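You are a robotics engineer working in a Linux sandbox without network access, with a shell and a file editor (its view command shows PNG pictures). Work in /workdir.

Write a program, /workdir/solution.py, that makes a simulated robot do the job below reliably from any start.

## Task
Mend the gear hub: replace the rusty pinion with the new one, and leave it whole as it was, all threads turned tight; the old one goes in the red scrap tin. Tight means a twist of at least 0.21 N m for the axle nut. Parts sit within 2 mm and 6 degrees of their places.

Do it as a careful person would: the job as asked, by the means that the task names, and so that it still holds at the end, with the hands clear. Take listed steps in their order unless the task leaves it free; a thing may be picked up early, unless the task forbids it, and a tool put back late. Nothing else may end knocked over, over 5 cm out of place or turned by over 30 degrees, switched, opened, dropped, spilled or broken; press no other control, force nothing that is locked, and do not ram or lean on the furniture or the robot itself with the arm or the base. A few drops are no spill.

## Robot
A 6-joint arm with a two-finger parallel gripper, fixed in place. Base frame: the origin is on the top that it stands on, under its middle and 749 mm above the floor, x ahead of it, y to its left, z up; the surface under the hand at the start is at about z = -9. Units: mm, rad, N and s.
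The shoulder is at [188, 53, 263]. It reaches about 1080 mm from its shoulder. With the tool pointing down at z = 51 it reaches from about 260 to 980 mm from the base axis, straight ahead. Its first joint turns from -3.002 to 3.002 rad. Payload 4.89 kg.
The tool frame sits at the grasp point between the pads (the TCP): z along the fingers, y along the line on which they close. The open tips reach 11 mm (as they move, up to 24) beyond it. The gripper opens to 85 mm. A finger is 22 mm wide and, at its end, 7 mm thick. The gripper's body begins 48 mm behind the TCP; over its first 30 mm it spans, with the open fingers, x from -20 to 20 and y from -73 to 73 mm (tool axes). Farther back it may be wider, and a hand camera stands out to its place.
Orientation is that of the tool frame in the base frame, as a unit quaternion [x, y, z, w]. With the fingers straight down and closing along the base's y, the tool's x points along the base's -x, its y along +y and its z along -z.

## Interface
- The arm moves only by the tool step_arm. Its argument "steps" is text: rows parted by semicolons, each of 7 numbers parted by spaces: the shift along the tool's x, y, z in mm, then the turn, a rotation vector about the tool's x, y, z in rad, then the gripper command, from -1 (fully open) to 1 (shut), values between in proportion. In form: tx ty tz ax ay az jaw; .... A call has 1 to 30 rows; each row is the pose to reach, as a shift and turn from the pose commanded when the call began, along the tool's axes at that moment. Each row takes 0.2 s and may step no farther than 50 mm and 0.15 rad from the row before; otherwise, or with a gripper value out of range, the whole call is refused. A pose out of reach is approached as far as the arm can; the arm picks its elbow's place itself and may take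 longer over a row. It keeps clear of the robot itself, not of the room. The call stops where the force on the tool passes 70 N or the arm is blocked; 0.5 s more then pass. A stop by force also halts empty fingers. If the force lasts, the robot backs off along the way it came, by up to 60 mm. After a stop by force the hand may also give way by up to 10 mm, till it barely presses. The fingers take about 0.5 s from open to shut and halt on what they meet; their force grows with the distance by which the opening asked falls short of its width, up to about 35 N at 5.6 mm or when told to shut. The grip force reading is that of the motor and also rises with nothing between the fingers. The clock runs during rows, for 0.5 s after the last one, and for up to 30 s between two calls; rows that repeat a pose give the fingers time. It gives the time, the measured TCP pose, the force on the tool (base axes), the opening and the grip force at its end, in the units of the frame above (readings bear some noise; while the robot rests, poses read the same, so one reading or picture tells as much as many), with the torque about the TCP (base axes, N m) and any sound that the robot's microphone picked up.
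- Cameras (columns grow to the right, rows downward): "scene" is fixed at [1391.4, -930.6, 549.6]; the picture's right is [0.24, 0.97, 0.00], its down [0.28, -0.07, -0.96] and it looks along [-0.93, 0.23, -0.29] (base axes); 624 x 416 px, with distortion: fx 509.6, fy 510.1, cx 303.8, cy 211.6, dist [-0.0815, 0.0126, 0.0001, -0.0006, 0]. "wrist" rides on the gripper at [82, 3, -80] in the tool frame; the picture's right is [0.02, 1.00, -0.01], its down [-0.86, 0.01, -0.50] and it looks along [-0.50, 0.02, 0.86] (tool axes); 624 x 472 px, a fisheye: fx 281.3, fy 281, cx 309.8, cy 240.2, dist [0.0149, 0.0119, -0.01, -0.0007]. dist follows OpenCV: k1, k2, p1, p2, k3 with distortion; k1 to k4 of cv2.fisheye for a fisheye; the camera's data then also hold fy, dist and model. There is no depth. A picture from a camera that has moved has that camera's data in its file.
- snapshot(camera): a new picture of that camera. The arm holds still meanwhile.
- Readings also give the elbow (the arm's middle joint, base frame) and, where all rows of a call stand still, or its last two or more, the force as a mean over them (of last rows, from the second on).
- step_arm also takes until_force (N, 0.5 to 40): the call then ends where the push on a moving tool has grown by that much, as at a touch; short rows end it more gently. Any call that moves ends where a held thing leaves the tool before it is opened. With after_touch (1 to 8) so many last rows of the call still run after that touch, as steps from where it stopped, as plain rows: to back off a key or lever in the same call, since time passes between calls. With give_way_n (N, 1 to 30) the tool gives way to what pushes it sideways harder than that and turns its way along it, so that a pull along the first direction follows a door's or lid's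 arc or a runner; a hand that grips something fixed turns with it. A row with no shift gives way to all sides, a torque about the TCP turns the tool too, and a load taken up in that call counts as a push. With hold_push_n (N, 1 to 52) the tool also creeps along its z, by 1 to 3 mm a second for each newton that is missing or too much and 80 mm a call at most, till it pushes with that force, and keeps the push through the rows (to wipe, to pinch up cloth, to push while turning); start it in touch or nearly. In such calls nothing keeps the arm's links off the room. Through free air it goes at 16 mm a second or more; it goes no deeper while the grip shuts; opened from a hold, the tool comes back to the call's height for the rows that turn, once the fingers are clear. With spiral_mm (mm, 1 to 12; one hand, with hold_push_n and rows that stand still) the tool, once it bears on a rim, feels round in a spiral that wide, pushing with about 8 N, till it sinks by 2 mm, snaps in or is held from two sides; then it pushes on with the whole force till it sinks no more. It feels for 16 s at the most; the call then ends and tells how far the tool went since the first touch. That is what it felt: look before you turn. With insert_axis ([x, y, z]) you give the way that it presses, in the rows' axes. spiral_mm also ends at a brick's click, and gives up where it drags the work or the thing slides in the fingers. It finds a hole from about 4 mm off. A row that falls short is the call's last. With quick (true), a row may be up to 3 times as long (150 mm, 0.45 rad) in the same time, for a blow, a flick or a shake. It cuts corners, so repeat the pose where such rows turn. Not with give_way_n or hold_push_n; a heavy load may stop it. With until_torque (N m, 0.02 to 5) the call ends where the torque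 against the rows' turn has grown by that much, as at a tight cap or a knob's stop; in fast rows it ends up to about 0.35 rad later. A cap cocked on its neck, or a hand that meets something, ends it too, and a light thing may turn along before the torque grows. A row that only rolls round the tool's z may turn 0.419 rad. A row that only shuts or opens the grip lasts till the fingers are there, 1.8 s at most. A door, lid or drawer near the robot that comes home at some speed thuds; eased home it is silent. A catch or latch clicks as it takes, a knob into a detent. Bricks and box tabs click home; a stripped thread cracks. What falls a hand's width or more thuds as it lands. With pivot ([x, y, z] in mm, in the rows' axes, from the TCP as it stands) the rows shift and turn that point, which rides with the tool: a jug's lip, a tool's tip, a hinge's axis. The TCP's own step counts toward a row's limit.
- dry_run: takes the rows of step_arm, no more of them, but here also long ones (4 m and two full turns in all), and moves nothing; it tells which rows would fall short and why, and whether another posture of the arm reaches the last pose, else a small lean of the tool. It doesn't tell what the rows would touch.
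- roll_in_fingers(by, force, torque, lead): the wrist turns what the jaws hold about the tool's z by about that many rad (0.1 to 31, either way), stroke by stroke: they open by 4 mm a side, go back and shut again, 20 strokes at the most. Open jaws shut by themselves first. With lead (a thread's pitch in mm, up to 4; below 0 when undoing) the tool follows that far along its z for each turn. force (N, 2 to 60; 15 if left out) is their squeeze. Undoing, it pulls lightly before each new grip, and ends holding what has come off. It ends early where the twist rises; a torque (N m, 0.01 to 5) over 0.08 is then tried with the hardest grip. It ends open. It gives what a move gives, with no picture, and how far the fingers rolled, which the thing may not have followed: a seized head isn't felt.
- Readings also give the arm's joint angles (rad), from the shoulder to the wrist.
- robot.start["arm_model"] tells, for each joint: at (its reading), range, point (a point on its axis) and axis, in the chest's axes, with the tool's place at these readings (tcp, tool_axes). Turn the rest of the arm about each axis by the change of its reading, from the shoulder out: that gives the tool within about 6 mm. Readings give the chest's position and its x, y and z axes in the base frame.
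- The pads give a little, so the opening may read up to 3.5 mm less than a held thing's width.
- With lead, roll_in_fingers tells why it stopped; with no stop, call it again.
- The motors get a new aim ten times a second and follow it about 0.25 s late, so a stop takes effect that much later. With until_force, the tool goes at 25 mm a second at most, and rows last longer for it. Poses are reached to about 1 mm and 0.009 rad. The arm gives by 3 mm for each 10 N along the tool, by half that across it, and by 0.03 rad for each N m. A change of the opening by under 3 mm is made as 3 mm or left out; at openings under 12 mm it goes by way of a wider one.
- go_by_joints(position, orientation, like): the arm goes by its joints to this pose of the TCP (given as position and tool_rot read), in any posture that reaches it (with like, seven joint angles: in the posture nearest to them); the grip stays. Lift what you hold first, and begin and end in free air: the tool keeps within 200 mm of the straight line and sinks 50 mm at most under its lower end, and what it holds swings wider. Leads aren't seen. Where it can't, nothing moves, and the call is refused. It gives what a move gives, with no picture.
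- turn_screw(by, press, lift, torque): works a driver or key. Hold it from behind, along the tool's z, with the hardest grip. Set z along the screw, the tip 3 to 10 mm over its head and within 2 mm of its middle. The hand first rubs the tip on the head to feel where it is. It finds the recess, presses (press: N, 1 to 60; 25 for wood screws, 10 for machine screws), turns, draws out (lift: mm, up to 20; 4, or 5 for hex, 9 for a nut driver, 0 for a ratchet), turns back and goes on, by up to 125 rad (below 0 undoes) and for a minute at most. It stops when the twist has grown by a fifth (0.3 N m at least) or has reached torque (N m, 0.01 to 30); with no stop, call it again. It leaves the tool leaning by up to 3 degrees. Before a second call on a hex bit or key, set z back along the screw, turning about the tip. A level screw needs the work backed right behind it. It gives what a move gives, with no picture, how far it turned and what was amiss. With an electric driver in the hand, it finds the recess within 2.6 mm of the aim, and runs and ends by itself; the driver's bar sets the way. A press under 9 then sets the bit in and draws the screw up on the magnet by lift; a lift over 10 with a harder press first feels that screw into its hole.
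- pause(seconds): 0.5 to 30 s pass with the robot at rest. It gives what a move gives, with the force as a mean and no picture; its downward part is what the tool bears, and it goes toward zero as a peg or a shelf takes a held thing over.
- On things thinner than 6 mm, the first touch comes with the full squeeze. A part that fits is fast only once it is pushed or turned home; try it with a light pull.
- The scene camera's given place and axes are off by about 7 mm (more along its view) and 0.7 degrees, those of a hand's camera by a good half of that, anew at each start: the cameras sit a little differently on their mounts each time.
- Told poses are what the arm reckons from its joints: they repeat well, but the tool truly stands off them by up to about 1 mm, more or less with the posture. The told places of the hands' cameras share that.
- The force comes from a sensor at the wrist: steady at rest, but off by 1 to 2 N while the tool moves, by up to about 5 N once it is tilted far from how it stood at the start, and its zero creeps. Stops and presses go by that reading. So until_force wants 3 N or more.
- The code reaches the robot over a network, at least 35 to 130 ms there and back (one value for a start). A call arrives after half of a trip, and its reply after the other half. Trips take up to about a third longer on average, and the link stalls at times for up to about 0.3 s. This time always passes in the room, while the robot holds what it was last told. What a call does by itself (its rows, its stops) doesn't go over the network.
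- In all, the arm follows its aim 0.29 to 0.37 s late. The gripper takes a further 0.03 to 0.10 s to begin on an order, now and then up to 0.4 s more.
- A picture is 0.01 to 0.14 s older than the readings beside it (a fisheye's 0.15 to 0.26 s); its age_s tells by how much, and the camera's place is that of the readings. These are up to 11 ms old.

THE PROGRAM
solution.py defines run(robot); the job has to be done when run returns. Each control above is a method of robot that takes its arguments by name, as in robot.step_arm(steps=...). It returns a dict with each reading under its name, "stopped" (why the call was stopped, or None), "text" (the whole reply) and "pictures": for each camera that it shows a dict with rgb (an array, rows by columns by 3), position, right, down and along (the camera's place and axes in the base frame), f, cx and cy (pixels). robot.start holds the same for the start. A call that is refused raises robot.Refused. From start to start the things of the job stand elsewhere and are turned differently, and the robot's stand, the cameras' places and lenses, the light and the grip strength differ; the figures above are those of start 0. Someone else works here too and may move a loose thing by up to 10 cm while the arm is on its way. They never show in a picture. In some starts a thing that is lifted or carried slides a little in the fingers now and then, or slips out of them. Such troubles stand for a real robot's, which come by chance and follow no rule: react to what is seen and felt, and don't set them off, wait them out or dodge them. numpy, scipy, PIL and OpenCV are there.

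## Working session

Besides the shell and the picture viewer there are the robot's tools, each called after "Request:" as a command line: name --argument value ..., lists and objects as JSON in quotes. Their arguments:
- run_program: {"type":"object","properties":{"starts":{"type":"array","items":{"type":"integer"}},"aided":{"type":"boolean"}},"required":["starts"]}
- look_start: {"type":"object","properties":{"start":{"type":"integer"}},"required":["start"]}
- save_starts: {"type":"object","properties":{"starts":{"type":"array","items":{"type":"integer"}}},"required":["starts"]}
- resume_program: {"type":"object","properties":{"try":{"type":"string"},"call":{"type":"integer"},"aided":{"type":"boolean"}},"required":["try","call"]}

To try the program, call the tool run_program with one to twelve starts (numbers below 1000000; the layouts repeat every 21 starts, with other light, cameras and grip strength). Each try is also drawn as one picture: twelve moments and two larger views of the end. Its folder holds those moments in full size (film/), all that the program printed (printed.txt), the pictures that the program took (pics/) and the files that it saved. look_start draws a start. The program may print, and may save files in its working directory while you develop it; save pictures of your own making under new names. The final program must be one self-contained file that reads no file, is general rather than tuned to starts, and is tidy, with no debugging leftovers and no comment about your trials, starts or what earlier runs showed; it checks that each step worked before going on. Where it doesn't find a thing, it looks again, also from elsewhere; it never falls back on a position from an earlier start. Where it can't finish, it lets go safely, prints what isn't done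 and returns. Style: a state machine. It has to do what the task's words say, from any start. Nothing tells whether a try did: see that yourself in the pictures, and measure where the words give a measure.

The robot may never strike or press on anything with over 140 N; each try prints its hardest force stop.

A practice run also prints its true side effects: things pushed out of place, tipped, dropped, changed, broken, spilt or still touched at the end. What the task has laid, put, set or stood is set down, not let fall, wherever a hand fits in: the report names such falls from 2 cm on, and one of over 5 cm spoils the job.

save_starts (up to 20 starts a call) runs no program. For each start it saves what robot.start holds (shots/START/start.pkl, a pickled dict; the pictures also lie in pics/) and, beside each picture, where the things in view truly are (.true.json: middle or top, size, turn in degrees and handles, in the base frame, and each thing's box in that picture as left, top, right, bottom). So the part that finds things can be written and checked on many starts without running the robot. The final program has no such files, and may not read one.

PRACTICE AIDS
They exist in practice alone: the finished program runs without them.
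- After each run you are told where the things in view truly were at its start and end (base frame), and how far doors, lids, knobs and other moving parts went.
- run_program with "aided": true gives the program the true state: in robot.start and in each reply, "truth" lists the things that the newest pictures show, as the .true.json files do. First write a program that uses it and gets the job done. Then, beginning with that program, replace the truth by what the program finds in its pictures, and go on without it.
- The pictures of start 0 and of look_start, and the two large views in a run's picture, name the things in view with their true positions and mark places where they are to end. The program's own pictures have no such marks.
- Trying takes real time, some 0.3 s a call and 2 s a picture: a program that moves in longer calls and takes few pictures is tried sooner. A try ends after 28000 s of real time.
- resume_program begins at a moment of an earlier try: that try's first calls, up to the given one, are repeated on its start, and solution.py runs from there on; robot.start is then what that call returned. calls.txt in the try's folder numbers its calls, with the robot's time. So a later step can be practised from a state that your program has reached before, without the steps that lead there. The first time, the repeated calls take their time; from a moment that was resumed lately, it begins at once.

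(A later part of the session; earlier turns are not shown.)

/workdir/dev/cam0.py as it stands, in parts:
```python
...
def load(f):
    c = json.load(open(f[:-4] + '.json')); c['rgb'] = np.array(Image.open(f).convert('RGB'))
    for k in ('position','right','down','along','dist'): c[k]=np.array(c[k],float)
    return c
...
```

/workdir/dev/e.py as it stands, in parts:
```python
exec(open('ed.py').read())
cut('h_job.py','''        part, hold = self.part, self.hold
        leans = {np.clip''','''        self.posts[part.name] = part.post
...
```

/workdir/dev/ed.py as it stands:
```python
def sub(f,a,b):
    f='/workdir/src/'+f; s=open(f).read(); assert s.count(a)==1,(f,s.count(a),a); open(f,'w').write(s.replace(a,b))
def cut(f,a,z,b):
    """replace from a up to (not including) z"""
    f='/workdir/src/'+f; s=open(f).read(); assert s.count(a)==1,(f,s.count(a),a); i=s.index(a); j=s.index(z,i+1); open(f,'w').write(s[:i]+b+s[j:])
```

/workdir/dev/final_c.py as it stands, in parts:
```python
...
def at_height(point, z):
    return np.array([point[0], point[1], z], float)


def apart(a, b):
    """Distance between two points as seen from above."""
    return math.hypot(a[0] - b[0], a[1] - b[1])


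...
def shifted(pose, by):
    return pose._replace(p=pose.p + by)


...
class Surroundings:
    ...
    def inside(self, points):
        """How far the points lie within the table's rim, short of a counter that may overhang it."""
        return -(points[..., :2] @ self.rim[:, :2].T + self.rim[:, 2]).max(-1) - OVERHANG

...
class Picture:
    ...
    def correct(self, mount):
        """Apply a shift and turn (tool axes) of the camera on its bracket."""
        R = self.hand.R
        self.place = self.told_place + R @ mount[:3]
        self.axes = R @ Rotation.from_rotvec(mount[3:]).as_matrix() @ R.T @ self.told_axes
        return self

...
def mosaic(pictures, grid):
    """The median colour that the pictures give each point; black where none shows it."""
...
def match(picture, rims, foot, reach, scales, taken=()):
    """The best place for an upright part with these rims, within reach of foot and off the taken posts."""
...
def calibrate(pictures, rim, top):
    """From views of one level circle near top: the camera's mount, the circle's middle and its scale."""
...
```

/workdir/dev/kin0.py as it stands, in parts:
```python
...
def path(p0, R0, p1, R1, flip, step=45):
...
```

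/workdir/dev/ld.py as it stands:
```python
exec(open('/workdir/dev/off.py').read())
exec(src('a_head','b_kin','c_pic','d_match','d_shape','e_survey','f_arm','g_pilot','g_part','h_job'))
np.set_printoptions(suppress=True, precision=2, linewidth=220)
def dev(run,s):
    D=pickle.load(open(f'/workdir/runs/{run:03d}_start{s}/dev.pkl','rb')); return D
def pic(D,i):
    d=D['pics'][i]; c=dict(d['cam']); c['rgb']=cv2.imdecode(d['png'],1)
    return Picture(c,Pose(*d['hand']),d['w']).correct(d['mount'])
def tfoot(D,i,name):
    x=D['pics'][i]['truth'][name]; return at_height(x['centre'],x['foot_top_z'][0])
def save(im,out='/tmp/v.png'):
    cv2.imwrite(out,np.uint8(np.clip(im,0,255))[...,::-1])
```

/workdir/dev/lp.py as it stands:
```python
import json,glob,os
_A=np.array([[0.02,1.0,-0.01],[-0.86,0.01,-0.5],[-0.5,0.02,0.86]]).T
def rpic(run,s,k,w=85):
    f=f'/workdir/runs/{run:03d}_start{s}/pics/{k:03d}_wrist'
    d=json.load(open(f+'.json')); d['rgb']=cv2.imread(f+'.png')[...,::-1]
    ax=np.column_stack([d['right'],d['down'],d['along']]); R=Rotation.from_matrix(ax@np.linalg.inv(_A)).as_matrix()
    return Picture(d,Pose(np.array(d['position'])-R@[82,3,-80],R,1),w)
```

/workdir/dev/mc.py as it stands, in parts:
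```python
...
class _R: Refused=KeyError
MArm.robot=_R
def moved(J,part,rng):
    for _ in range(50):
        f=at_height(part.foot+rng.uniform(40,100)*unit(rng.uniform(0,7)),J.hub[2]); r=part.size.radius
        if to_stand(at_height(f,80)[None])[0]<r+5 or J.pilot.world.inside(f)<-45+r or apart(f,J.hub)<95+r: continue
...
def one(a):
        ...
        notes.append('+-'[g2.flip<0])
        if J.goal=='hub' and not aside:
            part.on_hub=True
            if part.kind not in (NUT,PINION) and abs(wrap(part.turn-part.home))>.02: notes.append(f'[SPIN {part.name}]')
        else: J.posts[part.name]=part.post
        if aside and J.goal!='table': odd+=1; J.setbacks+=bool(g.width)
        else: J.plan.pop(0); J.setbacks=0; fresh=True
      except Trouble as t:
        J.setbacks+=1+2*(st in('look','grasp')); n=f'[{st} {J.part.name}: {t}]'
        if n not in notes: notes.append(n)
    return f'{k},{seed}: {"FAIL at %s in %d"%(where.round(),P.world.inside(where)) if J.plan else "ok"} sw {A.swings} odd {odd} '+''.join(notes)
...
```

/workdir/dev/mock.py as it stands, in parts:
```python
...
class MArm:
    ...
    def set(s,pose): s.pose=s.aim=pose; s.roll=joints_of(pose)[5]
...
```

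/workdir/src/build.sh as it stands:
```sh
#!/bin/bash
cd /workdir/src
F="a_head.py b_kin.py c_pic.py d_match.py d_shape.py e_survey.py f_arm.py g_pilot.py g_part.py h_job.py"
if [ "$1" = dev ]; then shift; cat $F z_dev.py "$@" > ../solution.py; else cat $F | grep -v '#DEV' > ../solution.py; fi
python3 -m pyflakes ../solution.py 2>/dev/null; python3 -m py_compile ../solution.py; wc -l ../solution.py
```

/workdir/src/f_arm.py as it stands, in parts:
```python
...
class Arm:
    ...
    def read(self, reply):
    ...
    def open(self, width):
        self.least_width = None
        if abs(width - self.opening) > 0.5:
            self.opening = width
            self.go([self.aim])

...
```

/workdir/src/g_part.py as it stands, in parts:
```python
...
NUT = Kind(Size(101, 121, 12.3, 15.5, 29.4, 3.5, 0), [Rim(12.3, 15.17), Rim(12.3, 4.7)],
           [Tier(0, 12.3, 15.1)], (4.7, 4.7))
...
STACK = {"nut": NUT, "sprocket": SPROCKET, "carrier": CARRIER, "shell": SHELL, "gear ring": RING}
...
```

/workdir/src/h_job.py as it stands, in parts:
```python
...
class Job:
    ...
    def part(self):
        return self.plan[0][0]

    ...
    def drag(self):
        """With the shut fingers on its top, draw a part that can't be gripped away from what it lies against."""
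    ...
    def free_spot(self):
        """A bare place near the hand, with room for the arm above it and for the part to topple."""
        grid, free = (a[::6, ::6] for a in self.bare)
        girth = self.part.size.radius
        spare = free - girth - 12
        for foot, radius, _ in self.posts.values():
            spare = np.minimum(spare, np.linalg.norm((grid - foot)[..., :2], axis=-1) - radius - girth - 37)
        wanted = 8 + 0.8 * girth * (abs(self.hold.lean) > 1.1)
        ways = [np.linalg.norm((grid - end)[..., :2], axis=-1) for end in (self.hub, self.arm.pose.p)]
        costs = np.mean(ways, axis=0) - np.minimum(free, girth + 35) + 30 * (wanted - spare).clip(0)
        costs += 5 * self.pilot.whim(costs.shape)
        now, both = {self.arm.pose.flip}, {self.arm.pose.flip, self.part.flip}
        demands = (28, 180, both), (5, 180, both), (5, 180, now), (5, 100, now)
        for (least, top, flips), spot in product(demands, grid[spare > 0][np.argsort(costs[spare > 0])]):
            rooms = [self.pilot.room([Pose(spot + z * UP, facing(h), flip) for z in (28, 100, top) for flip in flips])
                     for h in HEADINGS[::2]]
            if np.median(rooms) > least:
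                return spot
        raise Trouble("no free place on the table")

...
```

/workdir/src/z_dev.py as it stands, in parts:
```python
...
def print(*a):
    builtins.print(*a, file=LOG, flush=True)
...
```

Request:
run_program --starts '[2044,2043,2040,2006,2018,2002]'

```text
start 2044: the program ran to its end; ended at 818 s after 475 calls; force stops 0; side effects: none; picture: runs/042_start2044/film.png
truly, at the start (base frame, mm): hub holder middle [243.0, -515.0, 54.0], turned 78.0 degrees; new pinion middle [-11.0, -388.0, 6.0], turned 99.0 degrees; hub shell middle [243.0, -515.0, 50.0], turned 78.0 degrees; sprocket middle [243.0, -515.0, 89.0], turned 78.0 degrees; axle nut middle [243.0, -515.0, 100.0], turned -142.0 degrees; hub scrap top [258.0, -681.0, -2.0], turned 127.0 degrees; green spares dish middle [4.0, -390.0, 0.0], turned 145.0 degrees; red scrap tin middle [258.0, -681.0, 8.0], turned 127.0 degrees; leaflet middle [136.0, -870.0, 125.0], turned 128.0 degrees
truly, at the end (base frame, mm): hub holder middle [243.0, -515.0, 54.0], turned 78.0 degrees; hub shell middle [243.0, -515.0, 50.0], turned 77.0 degrees; sprocket middle [243.0, -515.0, 89.0], turned 77.0 degrees; axle nut middle [243.0, -515.0, 100.0], turned 20.0 degrees; rusty pinion middle [258.0, -682.0, 6.0], turned 60.0 degrees; hub scrap top [258.0, -681.0, -2.0], turned 127.0 degrees; red scrap tin middle [258.0, -681.0, 8.0], turned 127.0 degrees; green spares dish middle [4.0, -390.0, 0.0], turned 145.0 degrees; leaflet middle [136.0, -870.0, 125.0], turned 128.0 degrees
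The hub is mended: new pinion in, nut tight, the rusty pinion in the tin.

start 2043: the program ran to its end; ended at 876 s after 469 calls; force stops 0; side effects: none; picture: runs/042_start2043/film.png
truly, at the start (base frame, mm): hub holder middle [262.0, -226.0, 63.0], turned 169.0 degrees; new pinion middle [52.0, -269.0, 11.0], turned -99.0 degrees; hub shell middle [262.0, -226.0, 58.0], turned 169.0 degrees; sprocket middle [262.0, -226.0, 100.0], turned 169.0 degrees; axle nut middle [262.0, -226.0, 112.0], turned 169.0 degrees; hub scrap top [475.0, -173.0, 3.0], turned 175.0 degrees; leaflet middle [613.0, -415.0, 132.0], turned -179.0 degrees; red scrap tin middle [475.0, -173.0, 14.0], turned 175.0 degrees; orange half middle [357.0, -708.0, 180.0], turned -122.0 degrees; orange dish middle [359.0, -745.0, 167.0], turned -87.0 degrees
truly, at the end (base frame, mm): hub holder middle [262.0, -226.0, 63.0], turned 169.0 degrees; hub shell middle [262.0, -226.0, 58.0], turned 168.0 degrees; sprocket middle [263.0, -226.0, 100.0], turned 168.0 degrees; axle nut middle [262.0, -226.0, 112.0], turned -172.0 degrees; rusty pinion middle [474.0, -173.0, 11.0], turned -151.0 degrees; hub scrap top [475.0, -173.0, 3.0], turned 175.0 degrees; green spares dish middle [63.0, -252.0, 5.0], turned -147.0 degrees; red scrap tin middle [475.0, -173.0, 14.0], turned 175.0 degrees; leaflet middle [613.0, -415.0, 132.0], turned -179.0 degrees
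The hub is mended: new pinion in, nut tight, the rusty pinion in the tin.

start 2040: the program ran to its end; ended at 794 s after 457 calls; force stops 0; side effects: none; picture: runs/042_start2040/film.png
truly, at the start (base frame, mm): hub holder middle [371.0, -13.0, 61.0], turned -104.0 degrees; new pinion middle [184.0, -93.0, 9.0], turned 41.0 degrees; hub shell middle [371.0, -13.0, 56.0], turned -104.0 degrees; sprocket middle [371.0, -13.0, 99.0], turned -104.0 degrees; axle nut middle [371.0, -13.0, 112.0], turned -14.0 degrees; hub scrap top [275.0, 211.0, 0.0], turned -92.0 degrees; leaflet middle [702.0, 97.0, 126.0], turned -150.0 degrees; orange half middle [703.0, -267.0, 179.0], turned -77.0 degrees; orange dish middle [731.0, -292.0, 164.0], turned -42.0 degrees; orange half middle [759.0, -317.0, 179.0], turned -7.0 degrees
truly, at the end (base frame, mm): hub holder middle [371.0, -13.0, 61.0], turned -104.0 degrees; hub shell middle [372.0, -13.0, 56.0], turned -104.0 degrees; sprocket middle [372.0, -13.0, 99.0], turned -104.0 degrees; axle nut middle [371.0, -13.0, 111.0], turned 33.0 degrees; rusty pinion middle [276.0, 213.0, 9.0], turned -60.0 degrees; hub scrap top [275.0, 211.0, 0.0], turned -92.0 degrees; green spares dish middle [176.0, -107.0, 2.0], turned -122.0 degrees; red scrap tin middle [275.0, 211.0, 11.0], turned -92.0 degrees; leaflet middle [702.0, 97.0, 126.0], turned -150.0 degrees; orange half middle [703.0, -267.0, 179.0], turned -77.0 degrees
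The hub is mended: new pinion in, nut tight, the rusty pinion in the tin.

start 2006: the program ran to its end; ended at 795 s after 467 calls; force stops 0; side effects: none; picture: runs/042_start2006/film.png
truly, at the start (base frame, mm): hub holder middle [349.0, -170.0, 53.0], turned -163.0 degrees; new pinion middle [48.0, -224.0, 4.0], turned -4.0 degrees; hub shell middle [349.0, -170.0, 49.0], turned -163.0 degrees; sprocket middle [349.0, -170.0, 88.0], turned -163.0 degrees; axle nut middle [349.0, -170.0, 100.0], turned -163.0 degrees; hub scrap top [506.0, -91.0, -4.0], turned -173.0 degrees; orange half middle [433.0, -622.0, 173.0], turned -115.0 degrees; orange dish middle [440.0, -658.0, 160.0], turned -80.0 degrees; orange half middle [446.0, -694.0, 173.0], turned -45.0 degrees; citrus press middle [140.0, -741.0, 280.0], turned 100.0 degrees; leaflet middle [676.0, -303.0, 119.0], turned -169.0 degrees
truly, at the end (base frame, mm): hub holder middle [349.0, -170.0, 53.0], turned -163.0 degrees; hub shell middle [347.0, -171.0, 49.0], turned -164.0 degrees; sprocket middle [348.0, -170.0, 88.0], turned -164.0 degrees; axle nut middle [349.0, -170.0, 100.0], turned -88.0 degrees; rusty pinion middle [507.0, -91.0, 4.0], turned -150.0 degrees; hub scrap top [506.0, -91.0, -4.0], turned -173.0 degrees; red scrap tin middle [506.0, -91.0, 7.0], turned -173.0 degrees; green spares dish middle [69.0, -213.0, -2.0], turned -118.0 degrees; leaflet middle [676.0, -303.0, 119.0], turned -169.0 degrees
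truly, parts that move: reamer turns from 0 (shut) to 360 (open) degrees: 0 at the start, 0 to 0 on the way, 0 at the end; timer start button slides from 0 (shut) to 3 (open) mm: -0 at the start, -0 to -0 on the way, -0 at the end
The hub is mended: new pinion in, nut tight, the rusty pinion in the tin.

start 2018: the program ran to its end; ended at 773 s after 438 calls; force stops 0; side effects: none; picture: runs/042_start2018/film.png
truly, at the start (base frame, mm): hub holder middle [430.0, -61.0, 59.0], turned -108.0 degrees; new pinion middle [246.0, -110.0, 6.0], turned -29.0 degrees; hub shell middle [430.0, -61.0, 54.0], turned -108.0 degrees; sprocket middle [430.0, -61.0, 96.0], turned -108.0 degrees; axle nut middle [430.0, -61.0, 110.0], turned -12.0 degrees; hub scrap top [592.0, 89.0, -2.0], turned -152.0 degrees; reamer middle [479.0, -613.0, 328.0], turned to 0.0 degrees (shut 0.0, open 360.0); citrus press middle [484.0, -610.0, 282.0], turned 120.0 degrees; press arm middle [445.0, -632.0, 550.0], turned to 74.8 degrees (shut 0.0, open 75.0); orange half middle [718.0, -397.0, 176.0], turned -95.0 degrees; orange dish middle [736.0, -428.0, 162.0], turned -60.0 degrees; orange half middle [755.0, -460.0, 176.0], turned -25.0 degrees
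truly, at the end (base frame, mm): hub holder middle [430.0, -61.0, 59.0], turned -108.0 degrees; hub shell middle [429.0, -60.0, 54.0], turned -106.0 degrees; sprocket middle [429.0, -60.0, 96.0], turned -108.0 degrees; axle nut middle [430.0, -61.0, 109.0], turned 64.0 degrees; rusty pinion middle [595.0, 90.0, 6.0], turned -90.0 degrees; hub scrap top [592.0, 89.0, -2.0], turned -152.0 degrees; green spares dish middle [238.0, -105.0, 0.0], turned -162.0 degrees; red scrap tin middle [592.0, 89.0, 9.0], turned -152.0 degrees; leaflet middle [795.0, -33.0, 121.0], turned -157.0 degrees
truly, parts that move: reamer turns from 0 (shut) to 360 (open) degrees: 0 at the start, 0 to 0 on the way, 0 at the end; press arm turns from 0 (shut) to 75 (open) degrees: 74.8 at the start, 74.8 to 74.8 on the way, 74.8 at the end; timer start button slides from 0 (shut) to 3 (open) mm: -0 at the start, -0 to -0 on the way, -0 at the end
The hub is mended: new pinion in, nut tight, the rusty pinion in the tin.

start 2002: the program ran to its end; ended at 911 s after 553 calls; force stops 0; side effects: none; picture: runs/042_start2002/film.png
truly, at the start (base frame, mm): hub holder middle [243.0, -515.0, 54.0], turned 78.0 degrees; new pinion middle [-11.0, -388.0, 6.0], turned 99.0 degrees; hub shell middle [243.0, -515.0, 50.0], turned 78.0 degrees; sprocket middle [243.0, -515.0, 89.0], turned 78.0 degrees; axle nut middle [243.0, -515.0, 100.0], turned -142.0 degrees; hub scrap top [258.0, -681.0, -2.0], turned 127.0 degrees; red scrap tin middle [258.0, -681.0, 8.0], turned 127.0 degrees
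truly, at the end (base frame, mm): hub holder middle [243.0, -515.0, 54.0], turned 78.0 degrees; hub shell middle [243.0, -515.0, 50.0], turned 78.0 degrees; sprocket middle [243.0, -516.0, 89.0], turned 77.0 degrees; axle nut middle [243.0, -515.0, 100.0], turned 19.0 degrees; rusty pinion middle [258.0, -681.0, 6.0], turned 60.0 degrees; hub scrap top [258.0, -681.0, -2.0], turned 127.0 degrees; red scrap tin middle [258.0, -681.0, 8.0], turned 127.0 degrees; green spares dish middle [4.0, -390.0, 0.0], turned 145.0 degrees; leaflet middle [136.0, -870.0, 125.0], turned 128.0 degrees
lift: the part left the fingers
grasp: the fingers closed to 0 mm, not to 21 mm
The hub is mended: new pinion in, nut tight, the rusty pinion in the tin.
```

```bash
cd /workdir/dev; grep -v leaflet /tmp/mc.txt | cut -c1-250; cat > offs.py <<'E'
import pickle,glob,numpy as np
rows=[]
for f in sorted(glob.glob('/workdir/runs/0[2-4]*/dev.pkl')):
    if 'mended' not in open(f.replace('dev.pkl','printed.txt')).read(): continue
    D=pickle.load(open(f,'rb')); last={}
    for p in D['pics']:
        t=p['truth']
        if 'hub holder' in t:
            for n in ('gear ring','hub shell','sprocket carrier','sprocket'):
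                if n in t:
                    d=np.array(t[n]['centre'][:2])-t['hub holder']['centre'][:2]
                    if np.hypot(*d)<6: last[n]=np.hypot(*d)
    if last: rows.append([last.get(n,np.nan) for n in ('gear ring','hub shell','sprocket carrier','sprocket')])
rows=np.array(rows); print(len(rows)); print(np.round(np.nanpercentile(rows,[50,90,100],axis=0),2)); print(t.get('hub holder'))
E
python offs.py; ls ../runs/042_start2006/pics | tail -8; grep go_by ../runs/042_start2006/calls.txt
```

```text
0,1: ok sw 0 odd 0 ++++++++++++
1,1: ok sw 4 odd 1 +++++-+-+++++
2,1: ok sw 4 odd 0 ++++++-+-+++
3,1: ok sw 2 odd 1 ++++++-++++++
4,1: ok sw 0 odd 1 +++++++++++++
5,1: ok sw 0 odd 1 +++++++++++++
6,1: ok sw 6 odd 3 +++++--++++++-+
7,1: ok sw 0 odd 0 ++++++++++++
8,1: ok sw 0 odd 1 +++++++++++++
9,1: ok sw 0 odd 0 ++++++++++++
10,1: ok sw 0 odd 0 ++++++++++++
11,1: ok sw 4 odd 1 +++++-+-+++++
12,1: ok sw 0 odd 0 ++++++++++++
13,1: ok sw 0 odd 1 +++++++++++++
14,1: ok sw 0 odd 1 +++++++++++++
15,1: ok sw 2 odd 0 +++++++++-++
16,1: ok sw 0 odd 1 +++++++++++++
17,1: ok sw 0 odd 0 ++++++++++++
18,1: ok sw 0 odd 2 ++++++++++++++
19,1: ok sw 0 odd 0 ++++++++++++
10006,1: FAIL at [ 282. -406.   -1.] in 45 sw 0 odd 0 +++++++[park gear ring: no free place on the table]
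10038,1: ok sw 0 odd 1 +++++++++++++
11050,1: ok sw 0 odd 1 +++++++++++++
11068,1: ok sw 2 odd 1 ++++++-++++++
0,2: ok sw 0 odd 1 +++++++++++++
1,2: ok sw 0 odd 1 +++++++++++++
2,2: ok sw 0 odd 1 +++++++++++++
3,2: ok sw 1 odd 1 ++++++++++++-
4,2: ok sw 0 odd 0 ++++++++++++
5,2: ok sw 0 odd 2 ++++++++++++++
6,2: ok sw 0 odd 1 +++++++++++++
7,2: ok sw 0 odd 0 ++++++++++++
8,2: ok sw 0 odd 1 +++++++++++++
9,2: ok sw 0 odd 1 +++++++++++++
10,2: ok sw 0 odd 1 +++++++++++++
11,2: ok sw 2 odd 1 +++++++++++-+
12,2: ok sw 0 odd 0 ++++++++++++
13,2: ok sw 0 odd 1 +++++++++++++
14,2: ok sw 0 odd 1 +++++++++++++
15,2: ok sw 0 odd 1 +++++++++++++
16,2: ok sw 0 odd 1 +++++++[park gear ring: no clear pose reaches the place]++++++
17,2: ok sw 0 odd 1 +++++++++++++
18,2: FAIL at [-95. 393. -10.] in 28 sw 2 odd 0 ++++++-+++[grasp sprocket: no clear pose reaches the place]
19,2: ok sw 2 odd 0 ++++++-+++++
10006,2: ok sw 2 odd 1 +++++++++++-+
10038,2: ok sw 2 odd 1 +++++++++-+++
11050,2: ok sw 0 odd 1 +++++++++++++
11068,2: ok sw 0 odd 0 ++++++++++++
0,3: ok sw 0 odd 1 +++++++++++++
1,3: ok sw 0 odd 1 +++++++++++++
2,3: ok sw 4 odd 1 ++++++--+++++
3,3: ok sw 2 odd 1 ++++++-++++++
4,3: ok sw 0 odd 0 ++++++++++++
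5,3: ok sw 0 odd 0 ++++++++++++
6,3: ok sw 2 odd 1 +++++++++++-+
7,3: ok sw 0 odd 0 ++++++++++++
8,3: ok sw 0 odd 1 +++++++++++++
9,3: ok sw 0 odd 0 ++++++++++++
10,3: ok sw 0 odd 0 ++++++++++++
11,3: ok sw 2 odd 1 ++++++++++-++
12,3: ok sw 2 odd 0 ++++++-+++++
13,3: ok sw 2 odd 0 ++++++++++-+
14,3: ok sw 0 odd 0 ++++++++++++
15,3: ok sw 0 odd 1 +++++++++++++
16,3: ok sw 0 odd 0 ++++++++++++
17,3: FAIL at [ 43. 533.  -9.] in 56 sw 0 odd 0 ++++++++++[grasp sprocket: no clear pose reaches the place]
18,3: ok sw 0 odd 0 ++++++++++++
19,3: ok sw 0 odd 0 ++++++++++++
10006,3: ok sw 1 odd 0 +++++++++++-
10038,3: ok sw 0 odd 1 +++++++++++++
11050,3: ok sw 0 odd 2 ++++++++++++++
11068,3: ok sw 0 odd 2 ++++++++++++++
0
nan
407_wrist.json
407_wrist.png
409_wrist.json
409_wrist.png
431_wrist.json
431_wrist.png
433_wrist.json
433_wrist.png
numpy/lib/_nanfunctions_impl.py:1616: RuntimeWarning: Mean of empty slice
  return np.nanmean(a, axis, out=out, keepdims=keepdims)
Traceback (most recent call last):
  File "/workdir/dev/offs.py", line 14, in <module>
    rows=np.array(rows); print(len(rows)); print(np.round(np.nanpercentile(rows,[50,90,100],axis=0),2)); print(t.get('hub holder'))
                                                                                                               ^
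NameError: name 't' is not defined
```

```bash
cd /workdir/dev; ls ../runs/*/dev.pkl | wc -l; ls ../runs/*/dev.pkl | sed 's/_start.*//' | uniq -c | tr '\n' ' '; sed -i "s#runs/0\[2-4\]\*#runs/0*#; s/if 'mended' not in open(f.replace('dev.pkl','printed.txt')).read()/if 'left []' not in open(f.replace('dev.pkl','printed.txt')).read()/" offs.py; python offs.py; cat ../src/z_dev.py | head -80
```

```text
118
      4 ../runs/017       3 ../runs/018       8 ../runs/019       6 ../runs/020      10 ../runs/021       8 ../runs/022       8 ../runs/023       6 ../runs/024      11 ../runs/025      12 ../runs/026       8 ../runs/033       6 ../runs/034       6 ../runs/035       8 ../runs/036       8 ../runs/039       6 ../runs/040 65
[[1.   1.   1.   1.  ]
 [1.   1.41 1.   1.41]
 [1.41 1.41 1.41 2.24]]
{'name': 'hub holder', 'centre': [262.0, -226.0, 63.0], 'size': [157.0, 118.0, 127.0], 'yaw': 169.0, 'tilt': 0, 'foot_top_z': [-1.0, 126.0]}


import pickle, traceback, builtins
LOG = open('log.txt', 'w')
def print(*a):
    builtins.print(*a, file=LOG, flush=True)
np.set_printoptions(suppress=True, precision=2, linewidth=220)
DEV = dict(pics=[], state='', truth={}, seen=[], n=0)
NAMES = {'nut': 'axle nut', 'sprocket': 'sprocket', 'carrier': 'sprocket carrier', 'shell': 'hub shell', 'gear ring': 'gear ring', 'rusty pinion': 'rusty pinion', 'new pinion': 'new pinion'}
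def dev_move(a, n, options):
    r = a.reply
    o = options if isinstance(options, str) else ','.join(k[:7] + '=%s' % v for k, v in options.items() if k != 'insert_axis')
    print('    . %.0f n%d %s p%s e%s r%.0f h%.0f F%s T%s w%s q6 %.2f %s' % (r['clock'], n, o, a.pose.p, (a.pose.p - a.aim.p).round(1), 1000 * Rotation.from_matrix(a.pose.R @ a.aim.R.T).magnitude(), math.degrees(wrap(heading_of(a.pose.R))), r['wrist_force'], r['torque'][2], r['width'], a.roll, (r['stopped'] or '').replace('stopped in ', '').replace('the force on the tool changed by as much as', 'force')[:50] + (' SHORT ' + r['text'][r['text'].find('out of reach'):][:200] if 'out of reach' in r['text'] else '')), *[l for l in r['text'].split('\n') if l.startswith(('sound', 'heard', 'the tool went'))])
def dev_picture(a, picture, reply):
    t = reply.get('truth') or []
    if isinstance(t, dict): t = t.get('things', t)
    t = {x['name']: x for x in t}
    DEV['truth'] = t
    DEV['pics'].append(dict(state=DEV['state'], cam={k: v for k, v in picture.lens.items() if k != 'rgb'}, png=cv2.imencode('.png', picture.lens['rgb'])[1], hand=tuple(a.pose), w=a.width, mount=a.mount.copy(), truth=t))
    job = DEV['job']
    if job.hold:
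        DEV['pics'][-1]['held'] = (job.part.name, job.held_foot())
        x = t.get(NAMES[job.part.name])
        if x: print('  true in hand', a.pose.R.T @ (at_height(x['centre'], x['foot_top_z'][0]) - job.held_foot()), 'tilt', x['tilt'], 'yaw', x['yaw'])
def dev_state(job, state):
    DEV['job'] = job
    DEV['state'] = state.__name__ + (' ' + job.part.name if job.plan else '')
    print('==', DEV['state'])
def dev_seen(job, picture, rims, foot, seen):
    DEV['seen'].append((len(DEV['pics']) - 1, [tuple(r) for r in rims], foot.copy(), tuple(seen)))
    near = [(apart(x['centre'], seen.foot), n, x) for n, x in DEV['truth'].items() if 'centre' in x and 'yaw' in x]
    near = [(n, (seen.foot - at_height(x['centre'], x['foot_top_z'][0])).round(1).tolist(), x['yaw'], x['tilt']) for d, n, x in near if d < 8 and abs(x['foot_top_z'][0] - seen.foot[2]) < 6]
    print('  seen %.2f' % seen.score, 'moved', (seen.foot - foot)[:2], 'phase %.1f' % math.degrees(seen.phase), 'pic', len(DEV['pics']) - 1, near)
def dev_lie(job, place, lie):
    x = DEV['truth'].get(NAMES[job.part.name])
    DEV['seen'].append(('lie', job.part.name, len(DEV['pics']) - 4, place, tuple(lie)))
    print('  LIE %.2f' % lie.score, (lie.middle - job.hub).round(), 'tilt %.0f' % math.degrees(math.acos(lie.R[2, 2])), 'pic', len(DEV['pics']) - 4, *(('true', (x['centre'] - job.hub).round(), x['tilt']) if x else ()))
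def run(robot):
    job = Job(robot)
    try:
        job.run()
    except Exception:
        print(traceback.format_exc())
    builtins.print('left', [(p.name, g) for p, g in job.plan][:2], 'clock', job.arm.reply['clock'])
    pickle.dump(dict(pics=DEV['pics'], seen=DEV['seen'], scale=job.scale, hub=job.hub, grey=job.grey, world=dict(job.pilot.world.__dict__), trays=job.trays, holder=job.holder), open('dev.pkl', 'wb'))
```

```bash
cd /workdir/dev; cat > t2006.py <<'E'
exec(open('mock.py').read()); exec(open('lp.py').read())
ks=sorted(int(os.path.basename(f)[:3]) for f in glob.glob('/workdir/runs/042_start2006/pics/*_wrist.png'))
P=[rpic(42,2006,k,85 if i<12 else 60) for i,k in enumerate(ks)]
mount,top,scale=calibrate(P[4:16],NUT.rims[0],np.array([349,-170,106.]))
print(mount,top,scale)
z=top[2]-113.3*scale
for k,p in list(zip(ks,P))[16:]:
    p.correct(mount); p.opening=40
    if apart(p.place,top)<30:
        out=[]
        for n,kd in STACK.items():
            s=match(p,[r for r in kd.rims if r.radius>8][:1],at_height(top,z+kd.size.seat*scale),4,[scale])
            if s.score>.4: out.append(f'{n} {s.score:.2f} {(s.foot-top)[:2]}')
        print(k,*out,sep=' | ')
E
python t2006.py
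```

```text
12 [1.16 3.43 7.02]
[ 2.37 -4.06 -0.29 -0.   -0.    0.01] [ 347.64 -170.33  103.91] 0.9961111416887536
57 | nut 0.75 [0.01 0.03] | sprocket 0.51 [-0.13  0.13] | shell 0.56 [-0.28  0.12]
143 | sprocket 0.58 [0.54 0.06] | shell 0.43 [0.37 0.02]
167 | carrier 0.73 [ 0.17 -0.04] | shell 0.75 [-0.08 -0.06]
194 | nut 0.44 [-1.59 -2.88] | shell 0.74 [-0.04 -0.27]
220 | gear ring 0.75 [ 0.3  -0.27]
245
265
303
326
329
356 | gear ring 0.78 [-0.23  0.22]
382 | carrier 0.46 [-1.25 -1.26] | shell 0.70 [-0.95 -0.7 ]
407 | carrier 0.57 [-0.1  -0.05] | shell 0.66 [-1.2  -0.66]
431 | sprocket 0.56 [-0.79 -0.29] | shell 0.47 [-1.21 -0.64]
```

```bash
cd /workdir/dev; python - <<'E'
s=open('mc.py').read()
s=s.replace("        if n not in notes: notes.append(n)","""        if 'free place' in n:
            grid,free=J.bare; im=mosaic(J.survey,grid)*1.3; g_=J.part.size.radius; spare=free-g_-12
            for foot,radius,_ in J.posts.values():
                d=np.linalg.norm((grid-foot)[...,:2],axis=-1); spare=np.minimum(spare,d-radius-g_-37); im[d<radius]=[255,255,0]
            im[free>0]=im[free>0]*.7+[0,0,70]; im[spare>-10]=[0,120,0]; im[spare>0]=[0,255,0]; ins=P.world.inside(grid); im[abs(ins)<2]=[255,0,0]
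            for p in P.world.fixed.data:
                u=((p-grid[0,0])[:2]/2.5).astype(int)
                if (0<=u).all() and (u<len(im)).all(): im[u[1],u[0]]=[255,0,255]
            save(cv2.resize(im[::-1],None,fx=2,fy=2)); return n""")
open('/tmp/m2.py','w').write(s)
E
python /tmp/m2.py 10006,1
```

```text
[park gear ring: no free place on the table]
```

View /tmp/v.png

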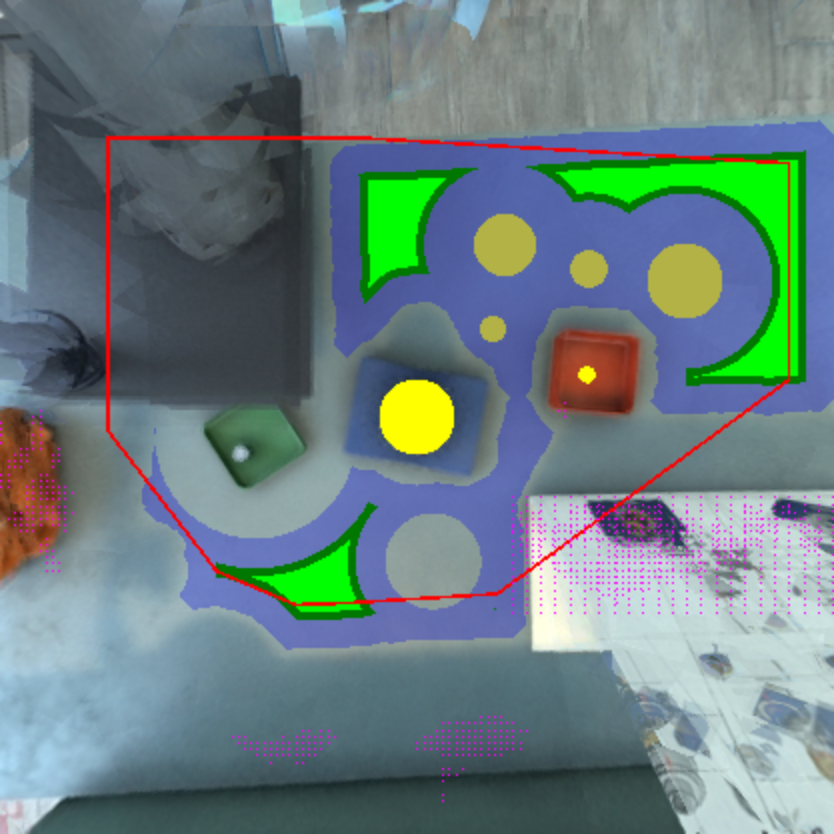

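```bash
cd /workdir/dev; grep -n "girth - 37" ../src/h_job.py; python - <<'E'
exec(open('ed.py').read())
sub('h_job.py','''        girth = self.part.size.radius
        spare = free - girth - 12
''','''        girth, gap = self.part.size.radius, 37 - max(0, self.setbacks - 3)
        spare = free - girth - 12
''')
sub('h_job.py','- radius - girth - 37)','- radius - girth - gap)')
E
python mc.py 10006,1 | grep -v leaflet
```

```text
605:            spare = np.minimum(spare, np.linalg.norm((grid - foot)[..., :2], axis=-1) - radius - girth - 37)
10006,1: FAIL at [368.  74.  -1.] in 38 sw 0 odd 1 +++++++[park gear ring: no free place on the table]++++[grasp sprocket: no clear pose reaches the place]
```

```bash
cd /workdir/dev; python - <<'E'
s=open('mc.py').read()
s=s.replace("MArm.robot=_R\n","MArm.robot=_R\ndef _pr(s,by,*a): s.set(shifted(s.pose,by)); return True\nMArm.probe=MArm.shift=_pr\n")
s=s.replace("""        J.setbacks+=1+2*(st in('look','grasp'));""","""        if st=='grasp' and not J.part.on_hub:
            try: J.drag(); notes.append('D'); continue
            except Trouble as u: t=u; st='drag'
        J.setbacks+=1+2*(st in('look','grasp'));""")
open('mc.py','w').write(s)
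E
timeout 560 python mc.py 10006,1 18,2 17,3 | grep -v leaflet
```

```text
10006,1: ok sw 0 odd 1 +++++++[park gear ring: no free place on the table]++++D++
18,2: ok sw 2 odd 0 ++++++-+++DD++
17,3: ok sw 0 odd 0 ++++++++++D++
```

```bash
cd /workdir/src && ./build.sh && cd .. && awk 'length>120' solution.py; grep -n "DEV\|dev_" solution.py; cp solution.py dev/final_d.py; md5sum solution.py; diff dev/final_c.py solution.py; cd dev; nohup python mc.py 4 5 6 > /tmp/mc.txt 2>&1 &
```

```text
1890 ../solution.py
1d20ae9de3fb6da08e3ed8d8dec8e6bf  solution.py
822c822
< FLIPS = (1, -1)
---
> FLIPS = (1, -1)  # the first lets the hand rise higher, and is preferred
851c851
<                 effort = 3 * abs(joints_of(poses[0])[5] - self.arm.roll) + 70 * swings
---
>                 effort = 3 * abs(joints_of(poses[0])[5] - self.arm.roll) + 20 * swings + 55 * (poses[0].flip < 0)
999a1000
>         self.flip = 1  # of the wrist that can bring it to its goal
1705c1706
<         girth = self.part.size.radius
---
>         girth, gap = self.part.size.radius, 37 - max(0, self.setbacks - 3)
1708c1709
<             spare = np.minimum(spare, np.linalg.norm((grid - foot)[..., :2], axis=-1) - radius - girth - 37)
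---
>             spare = np.minimum(spare, np.linalg.norm((grid - foot)[..., :2], axis=-1) - radius - girth - gap)
1713,1714c1714,1717
<         for least, spot in product((28, 5), grid[spare > 0][np.argsort(costs[spare > 0])]):
<             rooms = [self.pilot.room([Pose(spot + z * UP, facing(h), self.arm.pose.flip) for z in (28, 100, 180)])
---
>         now, both = {self.arm.pose.flip}, {self.arm.pose.flip, self.part.flip}
>         demands = (28, 180, both), (5, 180, both), (5, 180, now), (5, 100, now)
>         for (least, top, flips), spot in product(demands, grid[spare > 0][np.argsort(costs[spare > 0])]):
>             rooms = [self.pilot.room([Pose(spot + z * UP, facing(h), flip) for z in (28, 100, top) for flip in flips])
1726a1730
>         part.flip = max(goal_flips)
1741c1745
<         for (penalty, tips, R, width), flip in product(grasps, FLIPS):
---
>         for (penalty, tips, R, width), (flip, whim) in product(grasps, zip(FLIPS, self.pilot.whim(2))):
1747c1751
<             yield penalty + 400 * (flip not in goal_flips and not width), [hover, goal]
---
>             yield penalty + whim + 400 * (flip not in goal_flips and not width), [hover, goal]
1758a1763
>         above = self.clear_height() - place[2]
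1760c1765
<             place, ways = self.tray_floor("red"), product([0], HEADINGS, [-PINION_LEAN])
---
>             place, ways, above = self.tray_floor("red"), product([0], HEADINGS, [-PINION_LEAN]), CARRY
1764c1769
<         ends = self.pilot.ranked([(penalty, [Pose(place, facing(heading, lean), flip)])
---
>         ends = self.pilot.ranked([(penalty, [Pose(place + z * UP, facing(heading, lean), flip) for z in (0, above + 8)])
1767c1772
<         return lean, {end.flip for end, in ends if abs(lean_of(end.R) - lean) < 0.01}
---
>         return lean, {end.flip for end, _ in ends if abs(lean_of(end.R) - lean) < 0.01}
```

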